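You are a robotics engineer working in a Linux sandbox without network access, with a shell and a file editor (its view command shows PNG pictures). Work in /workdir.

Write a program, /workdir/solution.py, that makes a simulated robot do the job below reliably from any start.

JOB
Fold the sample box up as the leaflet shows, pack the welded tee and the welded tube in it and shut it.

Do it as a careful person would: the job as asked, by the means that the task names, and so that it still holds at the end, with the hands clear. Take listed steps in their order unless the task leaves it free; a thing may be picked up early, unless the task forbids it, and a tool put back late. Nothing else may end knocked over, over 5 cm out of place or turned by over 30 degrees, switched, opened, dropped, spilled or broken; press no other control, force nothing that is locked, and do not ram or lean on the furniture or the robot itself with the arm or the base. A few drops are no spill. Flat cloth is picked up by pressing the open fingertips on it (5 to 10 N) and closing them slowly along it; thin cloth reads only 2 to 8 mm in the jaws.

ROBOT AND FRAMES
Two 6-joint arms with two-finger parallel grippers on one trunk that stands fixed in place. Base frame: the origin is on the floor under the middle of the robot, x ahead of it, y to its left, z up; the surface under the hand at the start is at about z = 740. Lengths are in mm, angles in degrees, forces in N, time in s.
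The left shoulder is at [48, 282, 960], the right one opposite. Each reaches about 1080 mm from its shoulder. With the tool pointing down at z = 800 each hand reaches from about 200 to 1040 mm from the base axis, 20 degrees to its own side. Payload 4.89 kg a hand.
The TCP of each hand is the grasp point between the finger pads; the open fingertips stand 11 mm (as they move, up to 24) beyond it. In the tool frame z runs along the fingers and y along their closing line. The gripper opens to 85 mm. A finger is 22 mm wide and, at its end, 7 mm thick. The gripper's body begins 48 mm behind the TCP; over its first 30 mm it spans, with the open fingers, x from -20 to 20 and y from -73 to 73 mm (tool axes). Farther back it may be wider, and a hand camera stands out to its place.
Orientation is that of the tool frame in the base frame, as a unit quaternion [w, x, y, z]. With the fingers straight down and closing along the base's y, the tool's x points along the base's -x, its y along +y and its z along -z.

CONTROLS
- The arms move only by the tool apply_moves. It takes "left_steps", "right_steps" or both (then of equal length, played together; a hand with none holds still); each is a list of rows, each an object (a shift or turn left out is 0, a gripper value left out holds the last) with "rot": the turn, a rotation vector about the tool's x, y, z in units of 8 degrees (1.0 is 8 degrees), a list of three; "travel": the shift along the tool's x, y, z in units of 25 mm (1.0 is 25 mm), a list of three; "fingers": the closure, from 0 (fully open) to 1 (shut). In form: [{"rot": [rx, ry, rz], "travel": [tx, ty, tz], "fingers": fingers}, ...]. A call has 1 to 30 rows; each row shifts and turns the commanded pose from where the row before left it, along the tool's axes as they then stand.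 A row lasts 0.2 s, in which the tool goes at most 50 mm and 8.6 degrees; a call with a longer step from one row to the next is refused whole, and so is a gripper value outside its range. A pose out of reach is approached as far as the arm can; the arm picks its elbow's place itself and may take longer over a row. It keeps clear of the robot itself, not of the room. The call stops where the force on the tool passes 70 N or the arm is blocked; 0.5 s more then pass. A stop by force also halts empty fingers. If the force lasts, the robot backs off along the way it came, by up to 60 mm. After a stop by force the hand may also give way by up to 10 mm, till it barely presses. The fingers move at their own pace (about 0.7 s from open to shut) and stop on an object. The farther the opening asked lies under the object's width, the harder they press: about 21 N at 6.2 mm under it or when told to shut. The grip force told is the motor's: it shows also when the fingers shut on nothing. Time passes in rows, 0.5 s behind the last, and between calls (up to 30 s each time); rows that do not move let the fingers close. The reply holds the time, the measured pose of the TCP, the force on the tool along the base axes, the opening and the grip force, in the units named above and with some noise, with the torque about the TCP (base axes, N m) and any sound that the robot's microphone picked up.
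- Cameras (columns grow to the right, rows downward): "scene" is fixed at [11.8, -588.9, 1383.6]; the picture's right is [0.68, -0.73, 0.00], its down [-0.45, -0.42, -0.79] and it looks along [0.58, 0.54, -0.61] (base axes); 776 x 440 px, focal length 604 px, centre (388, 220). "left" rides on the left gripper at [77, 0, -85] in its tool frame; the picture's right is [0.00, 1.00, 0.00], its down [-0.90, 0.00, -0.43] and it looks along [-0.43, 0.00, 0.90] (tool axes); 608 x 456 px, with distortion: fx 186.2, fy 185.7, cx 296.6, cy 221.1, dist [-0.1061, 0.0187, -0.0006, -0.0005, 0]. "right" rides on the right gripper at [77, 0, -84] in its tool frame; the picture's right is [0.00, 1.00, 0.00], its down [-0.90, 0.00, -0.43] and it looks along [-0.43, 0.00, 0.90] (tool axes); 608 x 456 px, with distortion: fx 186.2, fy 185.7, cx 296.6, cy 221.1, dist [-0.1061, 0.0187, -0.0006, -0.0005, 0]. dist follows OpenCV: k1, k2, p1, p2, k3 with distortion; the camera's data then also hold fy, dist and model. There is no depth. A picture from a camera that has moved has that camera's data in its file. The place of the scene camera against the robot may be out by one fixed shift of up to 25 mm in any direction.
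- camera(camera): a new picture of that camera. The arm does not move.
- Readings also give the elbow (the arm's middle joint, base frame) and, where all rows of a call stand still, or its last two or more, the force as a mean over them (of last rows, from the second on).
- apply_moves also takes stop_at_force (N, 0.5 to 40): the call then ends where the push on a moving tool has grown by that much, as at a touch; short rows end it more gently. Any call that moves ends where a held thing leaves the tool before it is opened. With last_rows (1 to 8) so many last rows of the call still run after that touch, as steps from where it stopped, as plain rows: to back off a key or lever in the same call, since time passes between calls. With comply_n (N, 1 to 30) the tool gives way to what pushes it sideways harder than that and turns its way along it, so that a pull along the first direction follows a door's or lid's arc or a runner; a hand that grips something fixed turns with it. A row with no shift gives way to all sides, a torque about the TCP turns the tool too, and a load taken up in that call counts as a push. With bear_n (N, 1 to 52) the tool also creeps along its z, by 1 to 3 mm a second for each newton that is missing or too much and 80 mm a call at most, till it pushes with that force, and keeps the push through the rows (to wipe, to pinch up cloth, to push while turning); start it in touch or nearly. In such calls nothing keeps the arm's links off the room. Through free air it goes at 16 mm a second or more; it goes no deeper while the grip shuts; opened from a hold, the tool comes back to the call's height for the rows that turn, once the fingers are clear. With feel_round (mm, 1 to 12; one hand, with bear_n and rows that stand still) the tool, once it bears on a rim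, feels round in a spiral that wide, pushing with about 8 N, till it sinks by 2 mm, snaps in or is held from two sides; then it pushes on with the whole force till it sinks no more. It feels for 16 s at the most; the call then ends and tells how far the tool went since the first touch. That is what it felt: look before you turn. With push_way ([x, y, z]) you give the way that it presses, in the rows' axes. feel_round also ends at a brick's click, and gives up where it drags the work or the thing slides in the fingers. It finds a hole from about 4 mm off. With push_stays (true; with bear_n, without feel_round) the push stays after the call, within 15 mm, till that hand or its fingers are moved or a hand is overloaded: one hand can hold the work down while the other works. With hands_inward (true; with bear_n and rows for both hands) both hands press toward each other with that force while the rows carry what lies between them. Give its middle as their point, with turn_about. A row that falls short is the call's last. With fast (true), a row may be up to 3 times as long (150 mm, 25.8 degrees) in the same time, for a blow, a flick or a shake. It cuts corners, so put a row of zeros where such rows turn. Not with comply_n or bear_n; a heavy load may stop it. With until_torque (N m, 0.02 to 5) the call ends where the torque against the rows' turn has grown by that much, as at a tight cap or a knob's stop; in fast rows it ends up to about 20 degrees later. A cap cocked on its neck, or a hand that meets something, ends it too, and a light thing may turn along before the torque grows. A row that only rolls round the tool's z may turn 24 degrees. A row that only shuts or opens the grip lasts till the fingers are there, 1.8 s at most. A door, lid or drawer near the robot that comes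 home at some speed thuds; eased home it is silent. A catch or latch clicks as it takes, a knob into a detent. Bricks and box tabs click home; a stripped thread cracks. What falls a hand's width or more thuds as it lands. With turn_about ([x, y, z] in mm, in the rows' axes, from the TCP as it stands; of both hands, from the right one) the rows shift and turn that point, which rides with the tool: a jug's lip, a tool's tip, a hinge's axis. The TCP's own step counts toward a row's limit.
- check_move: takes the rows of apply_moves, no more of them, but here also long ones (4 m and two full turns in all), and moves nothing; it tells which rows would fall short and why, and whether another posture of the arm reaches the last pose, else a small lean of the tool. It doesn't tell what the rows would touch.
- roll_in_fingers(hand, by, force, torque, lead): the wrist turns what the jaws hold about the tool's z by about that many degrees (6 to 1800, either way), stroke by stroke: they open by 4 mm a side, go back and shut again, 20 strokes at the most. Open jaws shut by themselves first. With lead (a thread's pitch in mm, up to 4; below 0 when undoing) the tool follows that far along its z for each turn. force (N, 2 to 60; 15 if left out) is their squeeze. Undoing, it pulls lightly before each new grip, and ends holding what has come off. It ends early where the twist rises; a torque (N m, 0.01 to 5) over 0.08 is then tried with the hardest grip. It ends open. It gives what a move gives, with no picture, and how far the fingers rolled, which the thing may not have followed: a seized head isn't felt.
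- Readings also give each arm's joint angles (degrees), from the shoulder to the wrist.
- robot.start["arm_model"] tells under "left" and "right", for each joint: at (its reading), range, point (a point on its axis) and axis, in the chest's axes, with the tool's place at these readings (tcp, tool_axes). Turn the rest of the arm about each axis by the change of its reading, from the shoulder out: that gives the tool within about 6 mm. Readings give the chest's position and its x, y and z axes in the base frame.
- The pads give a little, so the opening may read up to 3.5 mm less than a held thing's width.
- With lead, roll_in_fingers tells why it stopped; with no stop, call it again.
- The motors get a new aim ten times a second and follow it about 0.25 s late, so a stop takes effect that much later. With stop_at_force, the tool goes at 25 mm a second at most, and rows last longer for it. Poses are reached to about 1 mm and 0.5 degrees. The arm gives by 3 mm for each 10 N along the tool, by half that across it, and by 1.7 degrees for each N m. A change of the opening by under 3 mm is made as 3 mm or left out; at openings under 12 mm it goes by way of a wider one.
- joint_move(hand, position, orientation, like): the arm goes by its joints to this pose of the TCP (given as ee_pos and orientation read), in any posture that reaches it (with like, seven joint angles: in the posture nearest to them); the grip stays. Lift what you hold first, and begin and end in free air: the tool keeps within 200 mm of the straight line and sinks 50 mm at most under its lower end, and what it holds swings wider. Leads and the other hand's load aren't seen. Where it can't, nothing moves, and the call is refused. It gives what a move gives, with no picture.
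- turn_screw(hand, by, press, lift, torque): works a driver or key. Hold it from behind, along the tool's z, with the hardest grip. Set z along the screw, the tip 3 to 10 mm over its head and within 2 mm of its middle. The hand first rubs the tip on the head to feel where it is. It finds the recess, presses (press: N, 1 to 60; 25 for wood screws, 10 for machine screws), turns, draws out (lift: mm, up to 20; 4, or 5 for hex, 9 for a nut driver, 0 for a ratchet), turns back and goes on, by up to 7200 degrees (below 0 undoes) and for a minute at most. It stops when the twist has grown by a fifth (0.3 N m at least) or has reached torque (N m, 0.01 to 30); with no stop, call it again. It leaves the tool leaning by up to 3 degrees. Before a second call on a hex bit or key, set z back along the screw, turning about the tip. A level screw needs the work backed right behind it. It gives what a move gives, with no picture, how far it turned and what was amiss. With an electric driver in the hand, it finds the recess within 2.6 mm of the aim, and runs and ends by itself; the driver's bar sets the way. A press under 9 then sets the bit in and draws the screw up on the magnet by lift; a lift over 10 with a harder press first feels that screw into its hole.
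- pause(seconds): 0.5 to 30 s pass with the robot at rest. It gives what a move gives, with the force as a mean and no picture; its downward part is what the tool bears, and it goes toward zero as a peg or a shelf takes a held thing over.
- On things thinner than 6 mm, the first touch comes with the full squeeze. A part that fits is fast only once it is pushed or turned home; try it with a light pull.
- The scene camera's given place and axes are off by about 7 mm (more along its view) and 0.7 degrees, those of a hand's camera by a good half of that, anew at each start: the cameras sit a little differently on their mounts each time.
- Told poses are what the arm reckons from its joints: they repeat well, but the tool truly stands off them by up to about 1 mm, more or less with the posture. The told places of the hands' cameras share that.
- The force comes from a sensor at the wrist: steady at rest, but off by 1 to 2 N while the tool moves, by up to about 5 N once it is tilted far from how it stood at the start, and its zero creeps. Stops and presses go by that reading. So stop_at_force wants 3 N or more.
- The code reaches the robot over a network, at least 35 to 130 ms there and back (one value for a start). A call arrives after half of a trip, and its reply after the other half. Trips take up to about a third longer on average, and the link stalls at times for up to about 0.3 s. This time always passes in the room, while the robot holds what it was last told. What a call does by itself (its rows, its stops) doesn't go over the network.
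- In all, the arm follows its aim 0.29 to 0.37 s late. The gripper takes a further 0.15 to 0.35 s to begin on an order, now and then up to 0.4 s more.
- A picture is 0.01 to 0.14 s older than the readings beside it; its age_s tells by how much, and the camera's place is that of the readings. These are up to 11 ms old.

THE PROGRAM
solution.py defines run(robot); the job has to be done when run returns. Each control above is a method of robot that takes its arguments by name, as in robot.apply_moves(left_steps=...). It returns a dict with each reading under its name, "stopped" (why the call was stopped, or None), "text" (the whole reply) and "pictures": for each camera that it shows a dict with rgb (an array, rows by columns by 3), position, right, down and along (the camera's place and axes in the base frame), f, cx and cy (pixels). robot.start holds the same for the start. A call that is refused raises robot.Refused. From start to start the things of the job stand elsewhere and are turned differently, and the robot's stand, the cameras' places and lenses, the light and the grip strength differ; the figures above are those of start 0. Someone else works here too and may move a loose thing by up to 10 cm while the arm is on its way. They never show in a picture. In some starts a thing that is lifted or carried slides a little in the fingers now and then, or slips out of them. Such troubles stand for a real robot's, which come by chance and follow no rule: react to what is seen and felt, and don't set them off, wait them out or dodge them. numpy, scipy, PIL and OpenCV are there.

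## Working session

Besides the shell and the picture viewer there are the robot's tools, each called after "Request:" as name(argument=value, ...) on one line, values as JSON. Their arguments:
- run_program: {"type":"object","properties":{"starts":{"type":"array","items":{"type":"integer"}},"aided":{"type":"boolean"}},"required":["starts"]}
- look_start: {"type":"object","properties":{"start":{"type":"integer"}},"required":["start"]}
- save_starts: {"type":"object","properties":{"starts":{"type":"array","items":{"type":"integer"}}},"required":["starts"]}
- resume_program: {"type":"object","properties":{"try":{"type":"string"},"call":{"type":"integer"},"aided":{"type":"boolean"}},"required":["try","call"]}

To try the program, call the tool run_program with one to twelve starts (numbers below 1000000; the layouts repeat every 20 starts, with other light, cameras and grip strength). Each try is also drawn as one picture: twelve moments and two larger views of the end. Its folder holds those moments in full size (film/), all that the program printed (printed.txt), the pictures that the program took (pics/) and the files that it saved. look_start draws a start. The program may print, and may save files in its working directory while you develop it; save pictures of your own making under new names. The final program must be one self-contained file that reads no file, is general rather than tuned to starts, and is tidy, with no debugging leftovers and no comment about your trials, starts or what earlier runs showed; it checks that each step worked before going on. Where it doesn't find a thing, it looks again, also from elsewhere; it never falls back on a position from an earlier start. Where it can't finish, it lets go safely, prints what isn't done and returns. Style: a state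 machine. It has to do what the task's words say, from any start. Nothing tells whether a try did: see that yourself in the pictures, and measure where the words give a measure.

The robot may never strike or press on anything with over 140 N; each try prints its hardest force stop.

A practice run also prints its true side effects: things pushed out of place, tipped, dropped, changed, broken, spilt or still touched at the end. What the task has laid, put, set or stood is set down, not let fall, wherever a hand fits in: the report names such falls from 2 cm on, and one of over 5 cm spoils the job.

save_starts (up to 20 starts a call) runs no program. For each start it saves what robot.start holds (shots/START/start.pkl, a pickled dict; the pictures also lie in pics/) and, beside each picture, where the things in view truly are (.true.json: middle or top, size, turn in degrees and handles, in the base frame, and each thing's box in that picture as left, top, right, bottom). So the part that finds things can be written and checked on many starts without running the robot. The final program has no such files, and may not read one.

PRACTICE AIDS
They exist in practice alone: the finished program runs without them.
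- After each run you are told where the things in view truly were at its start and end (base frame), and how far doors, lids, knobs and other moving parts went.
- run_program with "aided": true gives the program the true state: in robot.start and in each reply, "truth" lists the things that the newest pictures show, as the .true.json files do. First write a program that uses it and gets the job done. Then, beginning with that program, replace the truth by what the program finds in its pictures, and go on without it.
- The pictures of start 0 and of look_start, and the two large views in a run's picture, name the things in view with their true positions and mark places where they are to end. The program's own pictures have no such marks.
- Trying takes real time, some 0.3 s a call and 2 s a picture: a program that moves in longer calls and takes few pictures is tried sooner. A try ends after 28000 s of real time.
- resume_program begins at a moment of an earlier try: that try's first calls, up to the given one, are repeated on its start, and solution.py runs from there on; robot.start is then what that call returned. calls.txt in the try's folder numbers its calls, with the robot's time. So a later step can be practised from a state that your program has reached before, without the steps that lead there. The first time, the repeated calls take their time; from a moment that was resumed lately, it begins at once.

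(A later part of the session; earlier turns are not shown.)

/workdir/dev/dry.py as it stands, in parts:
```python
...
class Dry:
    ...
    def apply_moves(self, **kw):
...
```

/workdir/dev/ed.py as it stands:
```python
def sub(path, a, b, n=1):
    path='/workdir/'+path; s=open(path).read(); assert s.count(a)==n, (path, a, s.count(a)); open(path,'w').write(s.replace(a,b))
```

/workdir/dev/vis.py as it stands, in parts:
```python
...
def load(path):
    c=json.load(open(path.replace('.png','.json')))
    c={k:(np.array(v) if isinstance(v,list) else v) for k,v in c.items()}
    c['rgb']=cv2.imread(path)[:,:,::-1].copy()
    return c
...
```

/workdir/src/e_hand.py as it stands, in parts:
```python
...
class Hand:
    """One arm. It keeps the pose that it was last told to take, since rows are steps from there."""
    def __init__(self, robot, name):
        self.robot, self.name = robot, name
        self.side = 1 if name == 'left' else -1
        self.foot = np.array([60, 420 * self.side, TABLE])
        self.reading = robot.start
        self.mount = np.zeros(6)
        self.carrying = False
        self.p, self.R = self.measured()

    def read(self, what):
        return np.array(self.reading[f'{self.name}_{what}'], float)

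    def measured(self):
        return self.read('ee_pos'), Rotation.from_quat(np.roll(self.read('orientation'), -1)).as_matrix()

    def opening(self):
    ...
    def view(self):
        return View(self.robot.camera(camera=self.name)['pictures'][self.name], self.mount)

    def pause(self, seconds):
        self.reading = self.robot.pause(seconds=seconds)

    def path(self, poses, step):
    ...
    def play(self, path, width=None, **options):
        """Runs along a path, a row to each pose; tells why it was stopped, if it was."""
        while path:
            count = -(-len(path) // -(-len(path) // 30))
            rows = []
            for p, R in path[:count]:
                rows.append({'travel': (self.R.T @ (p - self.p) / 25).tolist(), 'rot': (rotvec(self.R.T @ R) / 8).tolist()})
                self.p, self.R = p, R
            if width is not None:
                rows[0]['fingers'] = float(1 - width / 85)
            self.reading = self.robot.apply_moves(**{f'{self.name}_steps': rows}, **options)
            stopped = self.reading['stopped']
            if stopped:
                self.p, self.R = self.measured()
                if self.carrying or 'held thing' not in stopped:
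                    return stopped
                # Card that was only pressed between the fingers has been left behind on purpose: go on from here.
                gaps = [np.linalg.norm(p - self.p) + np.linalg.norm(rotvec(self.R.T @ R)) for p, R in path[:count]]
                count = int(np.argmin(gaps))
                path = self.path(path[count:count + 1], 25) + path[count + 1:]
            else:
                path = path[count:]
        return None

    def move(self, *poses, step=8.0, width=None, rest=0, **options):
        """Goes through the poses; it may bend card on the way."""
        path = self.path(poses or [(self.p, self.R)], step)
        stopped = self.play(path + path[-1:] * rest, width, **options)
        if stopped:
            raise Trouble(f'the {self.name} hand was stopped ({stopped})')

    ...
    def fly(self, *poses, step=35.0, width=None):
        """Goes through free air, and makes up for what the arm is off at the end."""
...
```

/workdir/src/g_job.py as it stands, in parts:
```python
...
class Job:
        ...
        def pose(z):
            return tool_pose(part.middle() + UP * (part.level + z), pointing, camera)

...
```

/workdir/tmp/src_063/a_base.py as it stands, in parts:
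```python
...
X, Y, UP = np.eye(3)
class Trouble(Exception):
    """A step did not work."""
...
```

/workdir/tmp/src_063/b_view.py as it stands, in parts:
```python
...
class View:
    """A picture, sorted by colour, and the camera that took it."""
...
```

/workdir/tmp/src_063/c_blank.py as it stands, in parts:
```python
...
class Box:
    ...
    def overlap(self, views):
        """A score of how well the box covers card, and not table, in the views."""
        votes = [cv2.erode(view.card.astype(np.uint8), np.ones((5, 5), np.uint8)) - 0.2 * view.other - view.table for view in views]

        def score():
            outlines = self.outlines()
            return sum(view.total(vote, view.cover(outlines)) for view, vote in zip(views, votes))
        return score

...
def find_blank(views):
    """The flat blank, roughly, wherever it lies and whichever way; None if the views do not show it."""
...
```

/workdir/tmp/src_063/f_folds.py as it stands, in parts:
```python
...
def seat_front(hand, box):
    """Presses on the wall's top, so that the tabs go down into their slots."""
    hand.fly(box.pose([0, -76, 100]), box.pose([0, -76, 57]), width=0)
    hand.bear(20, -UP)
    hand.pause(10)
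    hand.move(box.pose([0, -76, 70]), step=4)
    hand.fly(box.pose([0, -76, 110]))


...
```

```bash
cd /workdir && cat src/g_job.py src/h_run.py
```

```text
# ---------------------------------------------------------------------------------------------- the job

class Job:
    """The states of the job. Each looks, does what is left of its step, checks it, and returns the next state."""

    def __init__(self, robot):
        self.robot = robot
        self.left, self.right = Hand(robot, 'left'), Hand(robot, 'right')
        self.front = self.back = None   # the hands again, by the end of the box that they work from
        self.holder = None              # the hand that pins the box down
        self.box = None
        self.station = None             # the place on the table where the box is folded
        self.unsure = ()                # the creases that the last fold may have changed
        self.parts = {}
        self.fallen = set()             # the parts that have slipped from the fingers since they were last picked up

    # ---- looking

    def lid_raised(self):
        return 'back' in self.unsure

    def go_to_post(self, hand, y=150, z=170):
        """Takes a hand to where it looks at the box from its own end, above all that stands on the table."""
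        if hand is self.back and self.lid_raised():
            y, z = y + 150, 260
        end = 1 if hand is self.back else -1
        y = min(y + max(end * self.station.local(self.box.at([0, 0, 0]))[1], 0), 560)
        hand.hop(self.station.pose([35, end * y, z], width=85))

    def look(self, hand):
        """Measures the box anew. With the lid raised it takes both hands' cameras to see all of it."""
        hands = [hand]
        if self.lid_raised():
            self.go_to_post(self.back)
            self.unpin()
            hands = [self.back, self.front]
        for y, z in ((150, 170), (110, 250), (220, 250)):
            for hand in hands:
                self.go_to_post(hand, y, z)
            views = [hand.view() for hand in hands]
            if self.box.measure(views, self.unsure):
                return views[-1]
        raise Trouble('the box does not look as it should')

    def spot(self, view, name, least):
        """Takes note of a part if a view shows it well enough, the nearer to where it was the better."""
        def rating(part):
            return part.match - part.distance(self.parts[name]) / 1000

        seen = sightings(view, self.station, name)
        if name in self.fallen and self.lid_raised():
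            seen += [part for part in sightings(view, self.station, name, WALL) if abs(self.box.local(part.middle())[1] + 78) < 9]
        seen = [part for part in seen if rating(part) > least and part.distance(self.parts[OTHER[name]]) > 22]
        if seen:
            self.parts[name] = max(seen, key=rating)
        return bool(seen)

    def find_part(self, hand, name):
        """Looks for a part where it was last seen or held, then from around there."""
        last = self.station.local(self.parts[name].middle())
        limit = self.station.local(self.box.at(-10 * Y))[1] if self.lid_raised() else np.inf
        for shift, least in (((0, 0, 130), 0.72), ((-40, -90, 190), 0.68), ((40, 90, 190), 0.64), ((0, 0, 150), 0.55)):
            x, y, z = last + shift
            hand.hop(self.station.pose([np.clip(x, -30, 70), min(y, limit), z], width=85))
            if self.spot(hand.view(), name, least):
                return
        raise Trouble(f'the {name} is not to be seen')

    def find_both_parts(self, views):
        """Picks the tee and the tube out of these views, and out of more from both ends of the table if in doubt."""
        seen = {name: [] for name in SHAPES}
        for y, hand in [*itertools.product((300, 520), (self.front, self.back)), (None, None)]:
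            for view, name in itertools.product(views, seen):
                seen[name] += sightings(view, self.station, name)
            pairs = [pair for pair in itertools.product(*seen.values()) if Part.distance(*pair) > 40]
            best = max(pairs, key=lambda pair: pair[0].match + pair[1].match, default=())
            if best and min(part.match for part in best) > (0.85 if hand else 0.65):
                self.parts = dict(zip(seen, best))
                return
            if hand:
                self.go_to_post(hand, y)
                views = [hand.view()]
        raise Trouble('the tee and the tube are not both to be seen')

    def calibrate(self, hand):
        """Learns how a hand's camera sits, from pictures of the flat blank from several sides; returns some of them."""
        middle, views = self.box.at([0, 60, 0]), []
        for bearing, x, y in ((0, 30, 110), (-70, -10, 0), (70, -10, 0), (0, 30, -30)):
            camera = rotation(UP * bearing * hand.side) @ -X
            hand.fly(tool_pose(middle + [x, y * hand.side, 170], camera=camera, width=85))
            views.append(hand.view())
        hand.fly(tool_pose(np.array([middle[0] + 30, 350 * hand.side, TABLE + 260]), width=85))
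        hand.mount[:] = 0
        self.box.search(views)
        if self.box.refine(views, POSE, hand.mount) < 0.9:
            hand.mount[:] = 0
            raise Trouble('the pictures of the blank do not agree')
        return [views[0], views[3], hand.view()]

    # ---- keeping the box still

    def place(self):
        """Moves the box toward the station, keeping it clear of the leaflet; tells whether it had to be moved."""
        box, station = self.box, self.station
        strict = min(box.state['side+'], box.state['side-']) < 60
        shift, angle = station.at([0, 0, 0]) - box.at([0, 0, 0]), station.state['yaw'] - box.state['yaw']
        askew = abs(angle) > (3 if strict else 8) and box.height('flap') < 8
        if askew and shift[0] > -12:
            self.go_to_post(self.back, 260)
            swing(self.front, self.back, box, angle)
            self.go_to_post(self.back, 260)
        elif askew or abs(shift[0]) > (5 if strict else 20) or abs(shift[1]) > (20 if strict else 35):
            shift *= X if askew else 1
            self.go_to_post(self.back, 250, 260)
            slide(self.front, box, shift)
        else:
            return False
        return True

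    def get_ready(self):
        """Parks any part that lies in the way, and has the box at the station."""
        self.unpin()
        for _ in range(14):
            view = self.look(self.front)
            for name in self.parts:
                self.spot(view, name, 0.75)
            if not (self.park_a_part() or self.place()):
                return
        raise Trouble('the box does not get to its place')

    def pin(self, holder, point, force=40):
        """Has one hand hold the box down at the station, and the other look at it."""
        self.get_ready()
        worker = self.back if holder is self.front else self.front
        if holder is self.back:
            self.look(holder)
        self.go_to_post(worker)
        aim = self.box.at(point)
        hold(holder, self.box, np.array(point, float), 30 if holder is self.front else -30, force)
        self.holder = holder
        if not self.lid_raised():
            self.look(worker)
        if np.linalg.norm(self.box.at(point) - aim) > 8:
            raise Trouble('the box was not where the fingers came down')

    def unpin(self):
        if self.holder:
            release(self.holder)
            self.go_to_post(self.holder)
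            self.holder = None

    def fold(self, hand, expected, action, *arguments):
        """Works on some creases, which should come to about the expected angles, and measures them."""
        self.unsure = tuple(expected)
        action(hand, self.box, *arguments)
        self.box.state.update(expected)
        self.look(hand)

    def require(self, crease, low, high=120):
        if not low <= self.box.state[crease] <= high:
            raise Trouble(f'the {crease.rstrip("+-")} crease stands at {self.box.state[crease]:.0f} degrees')

    def lift(self, hand, panel, expected, *arguments):
        """Gets a panel's edge far enough off the table for a finger to pass under it."""
        if self.box.height(panel) < 15:
            self.fold(hand, expected, scoop, *arguments)
        if self.box.height(panel) < 13:
            raise Trouble(f'the {panel.rstrip("+-")} panel did not come off the table')

    # ---- moving the parts

    def pick(self, hand, name):
        """Takes a part across its middle and lifts it a little; returns how far it may hang below the fingertips."""
        self.fallen.discard(name)
        part = self.parts[name]
        along = rotation(UP * part.state['yaw'])[:, 0]
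        camera = along * np.sign(along @ [-1, 0.5 * np.sign(part.state['y']), 0])
        pointing, width = hand.downward(part.middle()), 56
        if self.is_packed(name) and self.box.local(part.middle())[1] < -22:
            pointing, width = self.box.way(ray(-110)), 48 if part.toppled else 32
        depth = (8 if self.box.covers(part.middle()) else 6) + width / 2 * np.linalg.norm(pointing[:2])

        def pose(z):
            return tool_pose(part.middle() + UP * (part.level + z), pointing, camera)

        hand.fly(pose(110), pose(60), width=width)
        if hand.touch(pose(depth), step=5):
            raise Trouble(f'the fingers came down on something at the {name}')
        now = copy.deepcopy(part).fit(hand.view())
        if now.match < 0.5 or now.distance(part) > 10:
            raise Trouble(f'the {name} is no longer where it was seen')
        if not 1.2 < hand.grip(0) < 42:
            raise Trouble(f'the {name} is not between the fingers')
        hand.carrying = True
        # A toppled tee turns in the fingers till they hold its plate's rim; after a leaning grip one end hangs lower.
        hang = (22 if part.toppled else depth) + part.length / 2 * abs(pointing @ along)
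        hand.move(pose(hang + 26))
        return hang

    def carry(self, hand, name, route):
        """Takes the held part along a route and sets it down by touch."""
        try:
            hand.move(*route, step=16)
            if not hand.touch(hand.shifted(UP * (TABLE - hand.tips()[2])), force=4):
                raise Trouble(f'the {name} found nothing to stand on')
        except Trouble:
            self.fallen.add(name)
            raise
        finally:
            self.parts[name].state.update(x=hand.p[0], y=hand.p[1])
        hand.carrying = False
        hand.grip(hand.opening() + 14)
        hand.fly(hand.shifted(UP * 110))

    def in_the_way(self, points):
        """Whether any of these points is where the blank or the hands have to go, or on the lid's side."""
        x, y, _ = self.station.local(points).T
        if np.any((y > -210) | (abs(x) < 28) & (y > -295)):
            return True
        x, y, _ = self.box.local(points).T
        return bool(np.any((abs(x) < 165) & (y > -210)))

    def free_spot(self, hand):
        """A bare place on the table beyond the front end, within a hand's reach; else the middle of the blank."""
        self.go_to_post(self.front, 280)
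        chart = TableMap([self.front.view()])
        around = np.array([[x, y, 0] for x in range(-54, 55, 6) for y in range(-36, 37, 6)])
        for y, x in itertools.product(range(-260, -500, -15), (90, -90, 60, -60, 0, 130)):
            spot = self.station.at([x, y, 0])
            in_reach = self.front.distance(spot) > NEAR and hand.distance(spot) < FAR
            if in_reach and chart.bare(spot + around) and not self.in_the_way(spot + around):
                return spot
        if hand is self.front:
            raise Trouble('there is no room to park a part')
        return self.box.at([0, 0, 0])

    def park_a_part(self):
        """Moves one part out of the way of the folding; tells whether there was one to move."""
        names = [name for name, part in self.parts.items() if self.in_the_way(part.corners())]
        if not names or self.box.state['front'] > 80:
            return False
        name = min(names, key=lambda name: self.station.local(self.parts[name].middle())[1])
        hand, other = (self.front, self.back)[::1 if self.front.distance(self.parts[name].middle()) < FAR else -1]
        self.go_to_post(self.back, 330 if hand is self.back else 560, 260)
        spot = self.free_spot(hand)
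        if other is self.front:
            self.go_to_post(other, 560, 260)
        self.find_part(hand, name)
        hang = self.pick(hand, name)
        inward = np.array([min(hand.p[0], self.station.state['x'] + 90), *hand.p[1:]])
        above = self.station.pose(self.station.local(spot) + UP * (hang + 26))
        self.carry(hand, name, [(inward, hand.R), (inward, above[1]), above])
        self.go_to_post(hand, 330, 260)
        self.find_part(self.front, name)
        return True

    def is_packed(self, name):
        x, y, _ = self.box.local(self.parts[name].corners()).T
        return abs(x).max() < 95 and abs(y).max() < 82

    def berth(self, name):
        """Where along the box a part is to lie: in the half that the other leaves free."""
        other = OTHER[name]
        return -25 if self.is_packed(other) and self.box.local(self.parts[other].middle())[1] > 0 else 28

    def put_in(self, name):
        route = [[0, -150, 26], [0, -135, WALL + 11], [0, -34, WALL + 11], [0, self.berth(name), 29]]
        first = 3 if self.is_packed(name) else 2 if self.parts[name].level else 0
        hang = self.pick(self.front, name)
        self.carry(self.front, name, [self.box.pose(point + UP * hang) for point in route[first:]])

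    def back_off(self):
        """Frees the hands after a setback, the holder last, and takes each to its end, the one farther across first."""
        hands = self.left, self.right
        steps = [hand.retreat for hand in sorted(hands, key=lambda hand: hand is self.holder)]
        if self.station:
            steps += [functools.partial(self.go_to_post, hand, 300, 260)
                      for hand in sorted(hands, key=lambda hand: hand.side * hand.p[1])]
        for step in steps:
            try:
                step()
            except (Trouble, self.robot.Refused) as trouble:
                print(f'While drawing back: {trouble}.')
        self.holder = None

    # ---- the states

    def survey(self):
        hands = self.left, self.right
        for hand in hands:
            hand.fly(hand.shifted(UP * max(TABLE + 320 - hand.p[2], 0)), width=85)
        for x, y in ((500, 300), (420, 160), (560, 450)):
            for hand in hands:
                hand.fly(tool_pose(np.array([x, y * hand.side, TABLE + 300]), width=85))
            views = [hand.view() for hand in hands]
            self.box = find_blank(views + [View(self.robot.camera(camera='scene')['pictures']['scene'], np.zeros(6))])
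            if self.box:
                break
        else:
            raise Trouble('the blank is not to be seen')
        for hand in hands:
            hand.fly(tool_pose(np.array([500, 350 * hand.side, TABLE + 300]), width=85))
        views += self.calibrate(self.left) + self.calibrate(self.right)
        lid_side = self.box.lid_side
        self.front, self.back = hands[::-lid_side]
        y = np.clip(self.box.state['y'] * lid_side, -30, 0) * lid_side
        edge, yaw = TableMap(views).front_edge(y)
        self.station = Box(edge + INSET, y, yaw, lid_side)
        self.find_both_parts(views)
        return 'clear'

    def clear(self):
        self.get_ready()
        return 'sides'

    def sides(self):
        for s, mark in ((-1, '-'), (1, '+')):
            side = 'side' + mark
            if not 78 < self.box.state[side] < 112:
                self.pin(self.front, [-13 * s, -35, CARD])
                self.lift(self.back, side, {side: 22}, np.array([140 * s, 10, 0]), s * X, 49, 32, Y)
                self.fold(self.back, {side: 94, 'front ear' + mark: -38, 'back ear' + mark: -38}, bend_side, s)
                self.require(side, 78, 112)
        return 'back_ears'

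    def ears(self, hand, end, sy):
        for s, mark in ((1, '+'), (-1, '-')):
            ear = f'{end} ear{mark}'
            if self.box.state[ear] < 40:
                self.fold(hand, {ear: 84, 'side' + mark: 86}, bend_ear, s, sy)
                self.require(ear, 40)
                self.box.state[ear] = 84

    def back_ears(self):
        self.pin(self.front, [0, -5, CARD], 20)
        self.ears(self.back, 'back', 1)
        return 'front_ears'

    def front_ears(self):
        self.pin(self.back, [0, 25, CARD])
        self.ears(self.front, 'front', -1)
        return 'front_wall'

    def front_wall(self):
        if not self.holder:
            self.pin(self.back, [0, 25, CARD])
        if self.box.state['front'] < 38:
            self.lift(self.front, 'inner', {'top': 14, 'inner': 8}, np.array([0, -184, 0]), -Y, 51, 37)
            self.fold(self.front, {'front': 50, 'top': 16, 'inner': 2}, raise_front)
            self.require('front', 38)
        return 'inner_wall'

    def inner_wall(self):
        if not self.holder:
            self.pin(self.back, [0, 25, CARD])
        locked = {'front': 89.5, 'top': 88, 'inner': 91.5}
        crease_front(self.front, self.box)
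        roll_front(self.front, self.box)
        self.fold(self.front, locked, seat_front)
        self.require('front', 80)
        if self.box.height('inner') > 62:
            raise Trouble('the inner wall has come up again')
        self.box.state.update(locked | dict.fromkeys(('side+', 'side-', 'front ear+', 'front ear-'), 89.5))
        self.unsure = ()
        return 'back_wall'

    def back_wall(self):
        self.pin(self.front, [0, -30, CARD])
        self.lift(self.back, 'flap', {'lid': 6, 'flap': 11}, np.array([0, 323.6, 0]), Y, 193, 104)
        self.fold(self.back, {'back': 48, 'lid': 36, 'flap': 5}, raise_back)
        self.require('back', 30)
        self.require('lid', 20)
        return 'wings'

    def wings(self):
        for s, wing in ((-1, 'wing-'), (1, 'wing+')):
            if self.box.state[wing] < 80:
                self.pin(self.front, [0, -30, CARD])
                back, lid, flap = self.box.lid_angles()
                self.fold(self.back, {wing: 103, 'back': back - 3, 'lid': lid, 'flap': flap}, bend_wing, s)
                self.require(wing, 80, 150)
                self.box.state[wing] = 103
                self.unsure = 'back', 'lid', 'flap'
        return 'flap'

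    def flap(self):
        self.pin(self.front, [0, -30, CARD])
        self.fold(self.back, {'flap': 53, 'back': 37, 'lid': 30}, bend_flap)
        self.require('flap', 35)
        return 'pack'

    def pack(self):
        for name in sorted(self.parts, key=lambda name: -self.box.local(self.parts[name].middle())[1]):
            self.look(self.front)
            self.find_part(self.front, name)
            x, y, _ = self.box.local(self.parts[name].middle())
            if abs(x) < 140 and -140 < y < -85 and not self.parts[name].level:
                # It lies so close in front of the box that no finger fits in between.
                slide(self.front, self.box, self.box.way((y + 152) * Y), self.berth(name))
                return 'pack'
            if not self.is_packed(name) or name in self.fallen and y > -50:
                self.put_in(name)
        self.look(self.front)
        for name in self.parts:
            self.find_part(self.front, name)
            if not self.is_packed(name):
                raise Trouble(f'the {name} is not in the box')
        return 'shut'

    def lid_is_below(self, height):
        return self.box.state['back'] > 75 and self.box.height('lid') < height

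    def shut(self):
        self.look(self.front)
        closed = {'back': 88, 'lid': 94, 'flap': 86}
        if self.lid_is_below(WALL + 45):
            self.fold(self.front, closed, press_lid)
        else:
            self.fold(self.front, closed, shut_lid, self.back)
        if not self.lid_is_below(WALL + 16):
            raise Trouble('the lid does not stay down')
        return 'done'


STATES = {
    'survey': 'find the blank and the parts',
    'clear': 'make room for the folding',
    'sides': 'stand the side walls up',
    'back_ears': 'turn the back ears in',
    'front_ears': 'turn the front ears in',
    'front_wall': 'stand the front wall up',
    'inner_wall': 'roll the inner wall over and lock it',
    'back_wall': 'stand the back wall and the lid up',
    'wings': "bend the lid's wings in",
    'flap': "bend the lid's flap in",
    'pack': 'pack the tee and the tube',
    'shut': 'shut the lid',
}
TRIES = 8


def run(robot):
    job, state, visits = Job(robot), 'survey', collections.Counter()
    while state != 'done' and visits[state] < TRIES:
        visits[state] += 1
        try:
            state = getattr(job, state)()
        except (Trouble, robot.Refused) as trouble:
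            print(f'Could not {STATES[state]}: {trouble}.')
            job.back_off()
    if state == 'done':
        print('The box is folded, packed and shut.')
    else:
        job.back_off()
        print('Not done: ' + '; '.join(list(STATES.values())[list(STATES).index(state):]) + '.')
```

View /workdir/runs/064_start310/film.png

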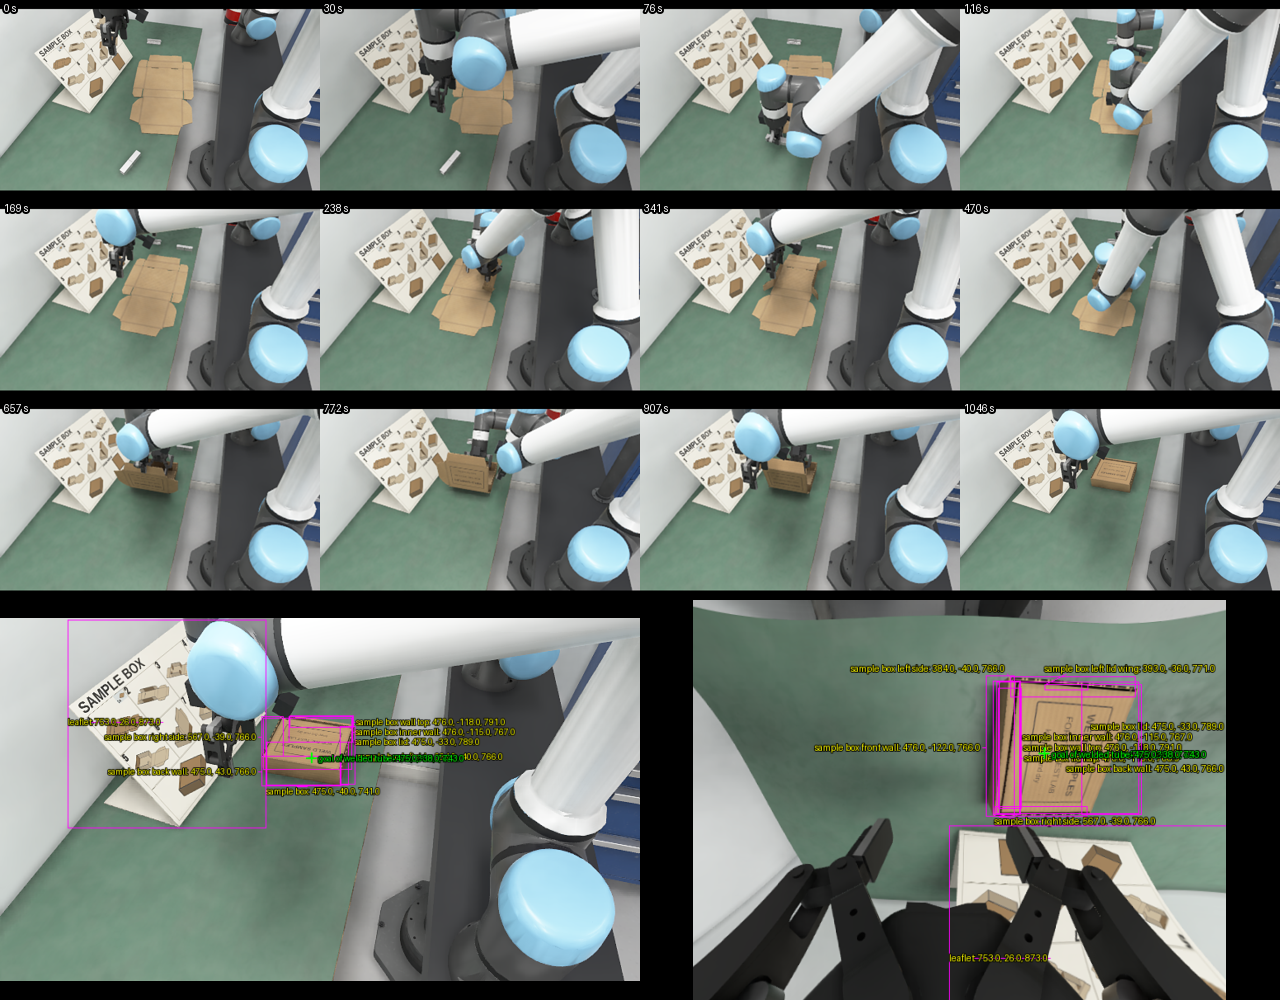

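```bash
cd /workdir && for d in runs/064_start*; do echo "== $d: $(grep -ic 'click' $d/log.txt) clicks; $(grep -ic 'thud' $d/log.txt) thuds"; grep -i -E 'click|thud|crack' $d/log.txt | cut -c1-220 | head -6; done; cat dev/spy.py
```

```text
== runs/064_start300: 1 clicks; 0 thuds
#248 603s seat_front.bear r tip -0 -77 51 F -5 -0 20 w0 oF -3 -2 39 |  ['heard: click, click']
== runs/064_start302: 1 clicks; 0 thuds
#248 619s seat_front.bear r tip 1 -75 51 F -4 1 19 w0 oF -2 1 39 |  ['heard: click, click']
== runs/064_start303: 1 clicks; 0 thuds
#268 639s seat_front.bear r tip -0 -75 52 F -4 0 18 w0 oF -1 -0 39 |  ['heard: click, click']
== runs/064_start304: 1 clicks; 0 thuds
#248 605s seat_front.bear r tip -0 -76 52 F -5 -1 19 w0 oF -1 1 39 |  ['heard: click, click']
== runs/064_start306: 1 clicks; 0 thuds
#231 593s seat_front.bear r tip 0 -75 52 F -4 0 20 w0 oF -3 0 38 |  ['heard: click, click']
== runs/064_start309: 1 clicks; 0 thuds
#283 672s seat_front.bear r tip 0 -76 52 F -4 1 19 w0 oF -2 3 40 |  ['heard: click, click']
== runs/064_start310: 1 clicks; 0 thuds
#247 579s seat_front.bear r tip -0 -75 51 F -6 1 21 w0 oF -2 0 40 |  ['heard: click, click']
== runs/064_start317: 1 clicks; 0 thuds
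#240 596s seat_front.bear r tip 0 -75 51 F -4 0 19 w0 oF -2 1 38 |  ['heard: click, click']
== runs/064_start318: 1 clicks; 0 thuds
#250 609s seat_front.bear r tip 0 -75 51 F -5 -0 19 w0 oF -2 -0 40 |  ['heard: click, click']
== runs/064_start319: 1 clicks; 0 thuds
#288 689s seat_front.bear r tip 0 -75 52 F -4 -0 18 w0 oF -2 0 39 |  ['heard: click, click']


# ---------------------------------------------------------------- development aids
import sys, os, time, pickle, json, traceback
LOG = open('log.txt', 'w'); BRIEF = open('brief.txt', 'w')
def log(*a):
    print(*a, file=LOG); LOG.flush()
def brief(*a):
    log(*a); print(*a, file=BRIEF); BRIEF.flush()
MINE = {'left side': 'side-', 'right side': 'side+', 'front wall': 'front', 'back wall': 'back', 'wall top': 'top', 'inner wall': 'inner', 'lid': 'lid', 'lid flap': 'flap',
        'left lid wing': 'wing-', 'right lid wing': 'wing+', 'left front ear': 'front ear-', 'right front ear': 'front ear+', 'left back ear': 'back ear-', 'right back ear': 'back ear+'}
def short(n): return n.replace('front ear', 'fe').replace('back ear', 'be')
class D:
    n = int(os.environ.get('N0', 0)); T = {}; shown = {}; job = None; looks = []; t = 0; last = {}; qs = []
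def fmt(v): return ' '.join('%.0f' % x for x in v)
def true_state():
    if 'sample box' not in D.T: return {}
    t = D.T['sample box']; flip = abs(t['yaw']) > 90
    s = {'x': t['centre'][0], 'y': t['centre'][1], 'yaw': wrap(t['yaw'], 180)}
    for n, m in MINE.items():
        if n in D.T: s[m.translate(str.maketrans('+-', '-+')) if flip else m] = D.T[n]['now']
    return s
def truth_line(r):
    T = {t['name'].replace('sample box ', ''): t for t in r.get('truth') or []}
    D.T.update(T); out = []
    for n, v in true_state().items():
        if n in PANELS and abs(v - D.shown.get(n, 0)) > 1.5: out.append('%s=%.0f' % (short(n), v)); D.shown[n] = v
    for n in ('sample box', 'welded tee', 'welded tube'):
        if n in T:
            t = T[n]; v = '%s@%d,%d,%d/%d/%d' % ({'sample box': ''}.get(n, n[7:]), *t['centre'], t['yaw'], t['tilt'])
            if D.shown.get(n) != v: out.append(v); D.shown[n] = v
    return ' '.join(out)
class Spy:
    def __init__(self, robot):
        self._r = robot; self.start = robot.start; self.Refused = robot.Refused
        brief('start', truth_line(robot.start))
    def __getattr__(self, name):
        f = getattr(self._r, name)
        def call(**kw):
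            r = f(**kw); D.n += 1; s = truth_line(r)
            if name == 'apply_moves':
                D.t = r['t']
                extra = [l[:70] for l in r['text'].split('\n') if not l.startswith(('left', 'right', 't:', 'chest', 'hardest', 'stops so'))]
                h = 'left' if 'left_steps' in kw else 'right'; o = 'left' if h == 'right' else 'right'
                p = np.array(r[h + '_ee_pos']); R = Rotation.from_quat(np.roll(r[h + '_orientation'], -1)).as_matrix()
                p = p + R @ [0, 0, finger_reach(r[h + '_gripper_width'])]
                F, G = np.array(r[h + '_wrist_force']), np.array(r[o + '_wrist_force'])
                if D.job and D.job.box:
                    b = D.job.box; p = b.local(p); F = F @ b.axes(); G = G @ b.axes()
                who = [x.name for x in traceback.extract_stack()[:-1] if x.filename == traceback.extract_stack()[-1].filename and x.name not in ('play', 'move', 'run', 'wrapped', 'tidy_run')][-2:]
                odd = [e for e in extra if 'stop_at_force' not in kw and 'bear_n' not in kw and 'held' not in e or 'heard' in e or 'held' in e and 'release' not in who or 'reach' in e] or np.linalg.norm(F) > 55
                (brief if odd else log)('#%d %.0fs %s %s tip %s F %s w%.0f oF %s | %s %s' % (D.n, r['t'], '.'.join(who), h[0], fmt(p), fmt(F), r[h + '_gripper_width'], fmt(G), s, extra or ''))
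            elif name == 'camera':
                for p in r['pictures'].values(): p['n'] = D.n; p['name'] = kw['camera']
                if s: log('#%d cam %s | %s' % (D.n, kw['camera'], s))
            else:
                log('#%d %s | %s' % (D.n, name, s))
            return r
        return call
def spy_on(cls, name, before=None, after=None):
    f = getattr(cls, name)
    def wrapped(self, *a, **k):
        c = before(self, *a) if before else None
        r = f(self, *a, **k)
        if after: after(self, r, c, *a)
        return r
    setattr(cls, name, wrapped)
def after_refine(box, q, c, *a): D.q = q; D.qs.append(q)
def after_measure(box, ok, before, views, creases, *a):
    T = true_state(); s = box.state
    D.looks.append(dict(pics=[(v.picture['n'], (v.picture['name'], list(v.picture['position']), v.picture['age_s']), v.mount.copy()) for v in views], before=before, after=dict(s), truth=T, creases=creases, ok=ok, side=box.lid_side, held=bool(D.job.holder)))
    pickle.dump(D.looks, open('looks.pkl', 'wb'))
    err = ' '.join('%s%+.1f' % (k, s[k] - T[k]) for k in ('x', 'y', 'yaw') if T)
    ang = ' '.join('%s=%.0f%s' % (short(k), s[k], '(%.0f)' % T[k] if k in T else '') for k in PANELS
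                   if k in creases or 'ear' not in k and abs(s[k] - T.get(k, s[k])) > 7)
    brief('#%d %.0fs look %s q%.2f%s %s,%s/%.1f %s %s' % (D.n, D.t, ''.join('F' if v.picture['name'] == D.job.front.name else 'B' for v in views), max(D.qs), '' if ok else ' FAIL', round(s['x']), round(s['y']), s['yaw'], err, ang))
def before_measure(box, *a):
    D.qs = []; return dict(box.state)
def after_part(job, p, c, hand, name, *a):
    p = job.parts[name]
    t = D.T.get('welded ' + name)
    brief('#%d part %s m%.2f L%d %s%s' % (D.n, name, p.match, p.level, fmt(p.state.values()), ' err ' + fmt([p.state['x'] - t['centre'][0], p.state['y'] - t['centre'][1], wrap(p.state['yaw'] - t['yaw'], 180)]) if t else ''))
def before_state(name):
    def f(job):
        D.job = job; brief('== %s #%d %.0fs' % (name, D.n, D.t))
        keep = {k: v for k, v in job.__dict__.items() if k in ('box', 'station', 'parts', 'unsure', 'fallen')}
        plain = lambda v: {k: plain(x) for k, x in v.items()} if isinstance(v, dict) else ('obj', type(v).__name__, v.__dict__) if hasattr(v, '__dict__') else v
        pickle.dump(dict(state=name, keep=plain(keep), holder=job.holder and job.holder.name, hands={h.name: (h.p, h.R, h.mount) for h in (job.left, job.right)}), open('at_%d.pkl' % D.n, 'wb'))
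        D.visits = getattr(D, 'visits', []) + [name]
        if name in globals().get('STOP', ()) or D.visits.count(name) > globals().get('LIMIT', 9): raise SystemExit
    return f
def restore(job, path):
    d = pickle.load(open(path, 'rb')); D.n = int(path.split('_')[-1][:-4])
    def back(v):
        if isinstance(v, dict): return {k: back(x) for k, x in v.items()}
        if isinstance(v, tuple) and v[0] == 'obj':
            o = globals()[v[1]].__new__(globals()[v[1]]); o.__dict__.update({'level': 0, 'toppled': False} if v[1] == 'Part' else {}); o.__dict__.update(v[2]); return o
        return v
    job.__dict__.update(back(d['keep']))
    for h in (job.left, job.right): h.p, h.R, h.mount = d['hands'][h.name]
    job.front, job.back = (job.left, job.right)[::-job.box.lid_side]; job.holder = d['holder'] and getattr(job, d['holder'])
    return d['state']
spy_on(Box, 'refine', None, after_refine)
spy_on(Part, 'fit', lambda p, *a: dict(p.state), lambda p, r, c, view, *a: a or brief('#%d pregrip m%.2f moved %s' % (D.n, p.match, fmt(np.subtract(list(p.state.values()), list(c.values()))))))
spy_on(Box, 'measure', before_measure, after_measure)
spy_on(Job, 'find_part', None, after_part)
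for _n in ('survey', 'clear', 'sides', 'back_ears', 'front_ears', 'front_wall', 'inner_wall', 'back_wall', 'wings', 'flap', 'pack', 'shut', 'check'):
    if hasattr(Job, _n): spy_on(Job, _n, before_state(_n))
spy_on(Job, 'survey', None, lambda job, *a: brief('station', fmt([job.station.state[k] for k in ('x', 'y')]), '%.1f' % job.station.state['yaw'], 'q%.2f' % D.q, job.left.mount.round(1), job.right.mount.round(1)))
_init = Trouble.__init__
def _noted(self, *a):
    _init(self, *a); brief('#%d TROUBLE %s' % (D.n, a[0]))
Trouble.__init__ = _noted
if globals().get('RESUME'):
    Job.survey = lambda job: restore(job, RESUME)
tidy_run = run
def run(robot):
    try:
        tidy_run(Spy(robot))
    except SystemExit:
        pass
    except Exception:
        brief(traceback.format_exc()[-500:] if not isinstance(sys.exc_info()[1], Trouble) else 'gave up')
    brief('end #%d %.0fs' % (D.n, D.t), ' '.join('%s=%.0f' % (short(k), v) for k, v in true_state().items()))
if globals().get('DROPS'):
    _carry = Job.carry
    def carry(job, hand, name, route):
        if not DROPS or DROPS[0][0] != name: return _carry(job, hand, name, route)
        _, y, *dz = DROPS.pop(0)
        path = hand.path(route, 16); fine = hand.path(route, 2)
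        k = next(i for i, (p, R) in enumerate(path) if job.box.local(p)[1] > y)
        last = next((p, R) for p, R in fine if job.box.local(p)[1] > y)
        hand.play(path[:k] + [last] + [(last[0] - UP * d, last[1]) for d in dz])
        job.parts[name].state.update(x=hand.p[0], y=hand.p[1])
        hand.carrying = False; w = hand.opening(); hand.grip(w + 10); hand.pause(1)
        hand.robot.camera(camera=hand.name)
        job.fallen.add(name)
        raise Trouble('DROPPED %s at %d' % (name, y))
    Job.carry = carry
def skip_once(name):
    f = globals()[name]
    def g(*a):
        globals()[name] = f; brief('SKIPPED', name)
    globals()[name] = g
for _n in globals().get('SKIP', ()): skip_once(_n)
```

```bash
cd /workdir && cat runs/064_start310/brief.txt | cut -c1-220 | tail -70; cat runs/064_start310/printed.txt | tail -20
```

```text
start 
== survey #0 0s
station 466 -30 -0.1 q0.98 [-3.5  2.3 -2.1 -0.   0.2 -0.1] [ 3.2  2.1  2.1 -0.4  0.2 -0.4]
== clear #31 42s
#33 50s look F q0.97 431,-48/10.3  
#40 part tube m0.97 L0 442 414 70
#43 pregrip m0.97 moved 0 0 0
#56 part tube m0.93 L0 375 -316 180
#58 105s look F q0.99 431,-48/10.3  
#73 130s look F q0.98 449,-48/3.1  
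#87 151s look F q1.00 453,-48/0.9  
#97 169s look F q0.99 463,-36/1.3  
== sides #97 169s
#99 171s look F q0.98 463,-36/1.2  
#104 184s look B q1.00 464,-35/1.3  
#116 211s look B q1.00 467,-36/0.9  side-=21
#124 248s look B q0.99 467,-36/0.9  side-=96 fe-=-40 be-=-38
#129 256s look F q0.93 465,-37/0.9  side-=95 fe-=-39 be-=-37
#133 268s look B q0.99 467,-35/1.0  side-=96 fe-=-40 be-=-38
#145 296s look B q0.99 466,-36/1.1  side+=29
#153 332s look B q0.99 467,-36/1.1  side+=95 fe+=-36 be+=-36
== back_ears #153 332s
#158 341s look F q0.93 466,-37/1.1  side+=95 fe+=-37 be+=-36
#162 353s look B q0.98 467,-36/1.1  side+=95 fe+=-37 be+=-36
#171 378s look B q0.97 466,-36/1.1  side+=88 be+=85
#179 403s look B q0.97 467,-36/1.1  side-=88 be-=84
== front_ears #179 403s
#184 411s look F q0.96 466,-37/1.1  side-=88 be-=85
#185 411s look B q0.96 467,-36/1.2  side-=88 be-=84
#190 424s look F q0.90 466,-37/1.1  side-=88 be-=84
#198 449s look F q0.92 467,-37/1.1  side+=86 fe+=87
#206 474s look F q0.90 467,-37/1.0  side-=88 fe-=83
== front_wall #206 474s
#216 495s look F q0.94 467,-35/0.9  top=17 inner=18
#228 524s look F q0.89 468,-35/0.9  front=49 top=15 inner=9
== inner_wall #228 524s
#239 564s inner_wall.roll_front r tip -0 -71 12 F -1 -0 0 w25 oF -3 0 41 |  ['stopped in row 5 (right hand): the held thing left the tool; the comma']
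#247 579s seat_front.bear r tip -0 -75 51 F -6 1 21 w0 oF -2 0 40 |  ['heard: click, click']
#253 595s look F q0.79 466,-36/0.2  front=92 top=88 inner=92
== back_wall #253 595s
#258 604s look F q0.85 467,-36/0.5  
#262 616s look B q0.90 469,-35/0.9  
#272 640s look B q0.85 469,-36/0.7  lid=6 flap=9
#291 706s look BF q0.87 471,-37/0.5  back=46 lid=41 flap=9
== wings #291 706s
#293 706s look BF q0.84 471,-37/0.6  back=46 lid=41 flap=9
#309 752s bend_wing.squeeze_wing l tip -84 112 143 F -2 -1 -0 w27 oF -4 4 40 |  ['stopped in row 4 (left hand): the held thing left the tool; the comman']
#322 786s look BF q0.87 473,-38/0.3  back=44 lid=40 flap=7 wing-=106
#324 786s look BF q0.90 473,-37/0.3  back=44 lid=40 flap=6
#353 869s look BF q0.89 474,-38/0.2  back=43 lid=38 flap=4 wing+=103
== flap #353 869s
#355 869s look BF q0.87 474,-38/0.2  back=43 lid=38 flap=4
#374 915s look BF q0.86 475,-38/0.2  back=40 lid=33 flap=54
== pack #374 915s
#376 915s look BF q0.84 475,-38/0.2  back=40 lid=33 flap=55
#378 part tube m0.92 L0 374 -316 180
#381 pregrip m0.96 moved 1 -1 0
#391 944s look BF q0.86 475,-38/0.2  back=40 lid=33 flap=54
#394 part tee m0.99 L0 560 -343 4
#397 pregrip m0.99 moved 0 0 1
#406 971s look BF q0.90 475,-38/0.2  back=40 lid=33 flap=54
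#408 part tee m1.00 L0 476 -64 181
#410 part tube m0.98 L0 477 -9 180
== shut #410 976s
#413 979s look BF q0.86 475,-38/0.2  back=39 lid=33 flap=54
#420 1000s fold.shut_lid r tip 0 -71 62 F -2 3 -1 w69 oF -0 -1 1 |  ['stopped in row 5 (right hand): the held thing left the tool; the comma']
#437 1045s look BF q0.87 476,-39/0.2  back=89 lid=96 flap=86
end #437 1045s 
The box is folded, packed and shut.
```

```bash
cd /workdir && for d in runs/0[4-6]*; do if grep -q 'seat_front' $d/log.txt 2>/dev/null; then echo "$(basename $d): $(grep -i 'heard' $d/log.txt | sed -E "s/^#[0-9]+ [0-9]+s ([a-z_.]+) .*(heard: [a-z, ]+).*/\1 \2/" | tr '\n' ';' | cut -c1-200)"; fi; done; awk 'length > 130 {print FILENAME": "FNR": "length}' src/*.py; python3 -m pyflakes --version 2>/dev/null; python3 -c "import pylint" 2>&1; python3 -c "import vulture" 2>&1
```

```text
044_start0: seat_front.bear heard: click, click;
046_start14: seat_front.bear heard: click, click;
046_start2: seat_front.bear heard: click, click;
046_start4: seat_front.bear heard: click, click;
047_start27: seat_front.bear heard: click, click;
047_start51: seat_front.bear heard: click, click;
047_start56: seat_front.bear heard: click, click;
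048_start27: seat_front.bear heard: click, click;
048_start33: seat_front.bear heard: click, click;
048_start61: seat_front.bear heard: click, click;
048_start85: seat_front.bear heard: click, click;
049_start108: seat_front.bear heard: click, click;
049_start112: seat_front.bear heard: click, click;
049_start114: seat_front.bear heard: click, click;
049_start115: seat_front.bear heard: click, click;
049_start119: seat_front.bear heard: click, click;
050_start103: seat_front.bear heard: click, click;
050_start106: seat_front.bear heard: click, click;
050_start109: seat_front.bear heard: click, click;
050_start110: seat_front.bear heard: click, click;
050_start117: seat_front.bear heard: click, click;
050_start118: seat_front.bear heard: click, click;
051_start100: seat_front.bear heard: click, click;
051_start102: seat_front.bear heard: click, click;
051_start104: seat_front.bear heard: click, click;
051_start118: seat_front.bear heard: click, click;
051_start119: seat_front.bear heard: click, click;
054_start205: seat_front.bear heard: click, click;
054_start207: seat_front.bear heard: click, click;
054_start212: seat_front.bear heard: click, click;
054_start213: seat_front.bear heard: click, click;
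054_start214: seat_front.bear heard: click, click;
064_start300: seat_front.bear heard: click, click;
064_start302: seat_front.bear heard: click, click;
064_start303: seat_front.bear heard: click, click;
064_start304: seat_front.bear heard: click, click;
064_start306: seat_front.bear heard: click, click;
064_start309: seat_front.bear heard: click, click;
064_start310: seat_front.bear heard: click, click;
064_start317: seat_front.bear heard: click, click;
064_start318: seat_front.bear heard: click, click;
064_start319: seat_front.bear heard: click, click;
src/c_blank.py: 123: 132
Traceback (most recent call last):
  File "<string>", line 1, in <module>
    import pylint
ModuleNotFoundError: No module named 'pylint'
Traceback (most recent call last):
  File "<string>", line 1, in <module>
    import vulture
ModuleNotFoundError: No module named 'vulture'
```

```bash
cd /workdir && sed -n 1,12p runs/064_start310/calls.txt; echo; grep -n -B2 -A3 'seat_front' runs/064_start310/log.txt | cut -c1-200 | head -40; python3 - <<'E'
import pickle
d=pickle.load(open('shots/0/start.pkl','rb')) if __import__('os').path.exists('shots/0/start.pkl') else None
print(d and list(d.keys()))
E
```

```text
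1 1.4 s apply_moves
2 2.3 s apply_moves
3 3.7 s apply_moves
4 4.9 s apply_moves
5 5.0 s camera
6 5.1 s camera
7 5.2 s camera
8 6.8 s apply_moves
9 7.8 s apply_moves
10 10.2 s apply_moves
11 10.2 s camera
12 13.1 s apply_moves

239-#244 575s roll_front.grip r tip -0 -79 11 F -0 1 1 w30 oF -3 1 40 |  
240-#245 576s roll_front.fly r tip -0 -78 104 F -0 1 0 w30 oF -2 1 40 |  
241:#246 577s seat_front.fly r tip 0 -76 57 F -1 1 0 w0 oF -3 1 41 |  
242:#247 579s seat_front.bear r tip -0 -75 51 F -6 1 21 w0 oF -2 0 40 |  ['heard: click, click']
243-#248 pause | 
244:#249 591s fold.seat_front r tip 0 -77 62 F -0 1 0 w0 oF -2 0 40 |  
245:#250 592s seat_front.fly r tip 1 -77 103 F -1 1 -0 w0 oF -2 0 40 |  
246:#251 593s seat_front.fly r tip -0 -76 110 F -0 1 0 w0 oF -2 -0 40 |  
247-#252 595s hop.fly r tip 31 -151 169 F -0 2 1 w85 oF -3 0 40 |  
248-#253 595s look F q0.79 466,-36/0.2  front=92 top=88 inner=92
249-== back_wall #253 595s
['stopped', 'text', 't', 'left_ee_pos', 'left_orientation', 'left_wrist_force', 'left_wrist_torque', 'left_gripper_width', 'left_grasp_force', 'left_joint angles', 'left_elbow', 'right_ee_pos', 'right_orientation', 'right_wrist_force', 'right_wrist_torque', 'right_gripper_width', 'right_grasp_force', 'right_joint angles', 'right_elbow', 'chest position', 'chest axes', 'pictures', 'arm_model']
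```

```bash
cd /workdir && PYTHONPATH=dev python3 - <<'E'
from ed import sub
sub('src/e_hand.py', """        self.carrying = False
        self.p, self.R = self.measured()

    def read(self, what):""", """        self.carrying = False
        self.clicks = 0   # how many clicks were heard while this hand worked
        self.p, self.R = self.measured()

    def note(self, reading):
        self.reading = reading
        self.clicks += sum(line.count('click') for line in reading['text'].splitlines() if line.startswith('heard'))

    def read(self, what):""")
sub('src/e_hand.py', "        self.reading = self.robot.pause(seconds=seconds)", "        self.note(self.robot.pause(seconds=seconds))")
sub('src/e_hand.py', "            self.reading = self.robot.apply_moves(**{f'{self.name}_steps': rows}, **options)", "            self.note(self.robot.apply_moves(**{f'{self.name}_steps': rows}, **options))")
sub('src/f_folds.py', '''    """Presses on the wall's top, so that the tabs go down into their slots."""
    hand.fly(box.pose([0, -76, 100]), box.pose([0, -76, 57]), width=0)
    hand.bear(20, -UP)
    hand.pause(10)
    hand.move(box.pose([0, -76, 70]), step=4)
    hand.fly(box.pose([0, -76, 110]))
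''', '''    """Presses on the wall's top, in the middle and if need be over each tab, till both tabs click into their slots."""
    for x in (0, 50, -50):
        hand.fly(box.pose([x, -76, 100]), box.pose([x, -76, 57]), width=0)
        hand.bear(20, -UP)
        hand.pause(10)
        hand.move(box.pose([x, -76, 70]), step=4)
        hand.fly(box.pose([x, -76, 110]))
        if hand.clicks >= 2:
            return
    raise Trouble('the tabs did not both click into their slots')
''')
sub('src/g_job.py', """            self.box = find_blank(views + [View(self.robot.camera(camera='scene')['pictures']['scene'], np.zeros(6))])
            if self.box:
                break
""", """            box = find_blank(views + [View(self.robot.camera(camera='scene')['pictures']['scene'], np.zeros(6))])
            if box:
                self.box = box
                break
""")
sub('src/c_blank.py', """        votes = [cv2.erode(view.card.astype(np.uint8), np.ones((5, 5), np.uint8)) - 0.2 * view.other - view.table for view in views]
""", """        rim = np.ones((5, 5), np.uint8)
        votes = [cv2.erode(view.card.astype(np.uint8), rim) - 0.2 * view.other - view.table for view in views]
""")
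E
cat >> dev/spy.py <<'E'
if globals().get('NOSEAT'):
    _seat = seat_front
    def seat_front(hand, box):
        globals()['seat_front'] = _seat
        raise Trouble('NOSEAT clicks %d' % hand.clicks)
if globals().get('WEAK'):
    _bear = Hand.bear
    def bear(hand, force, way, *a, **k):
        if WEAK and traceback.extract_stack()[-2].name == 'seat_front':
            WEAK.pop(); return
        _bear(hand, force, way, *a, **k)
    Hand.bear = bear
E
dev/b.sh dbg "LIMIT=3; STOP=('back_wall',); WEAK=[1]; RESUME='/workdir/runs/064_start310/at_228.pkl'"; echo built
```

```text
built
```

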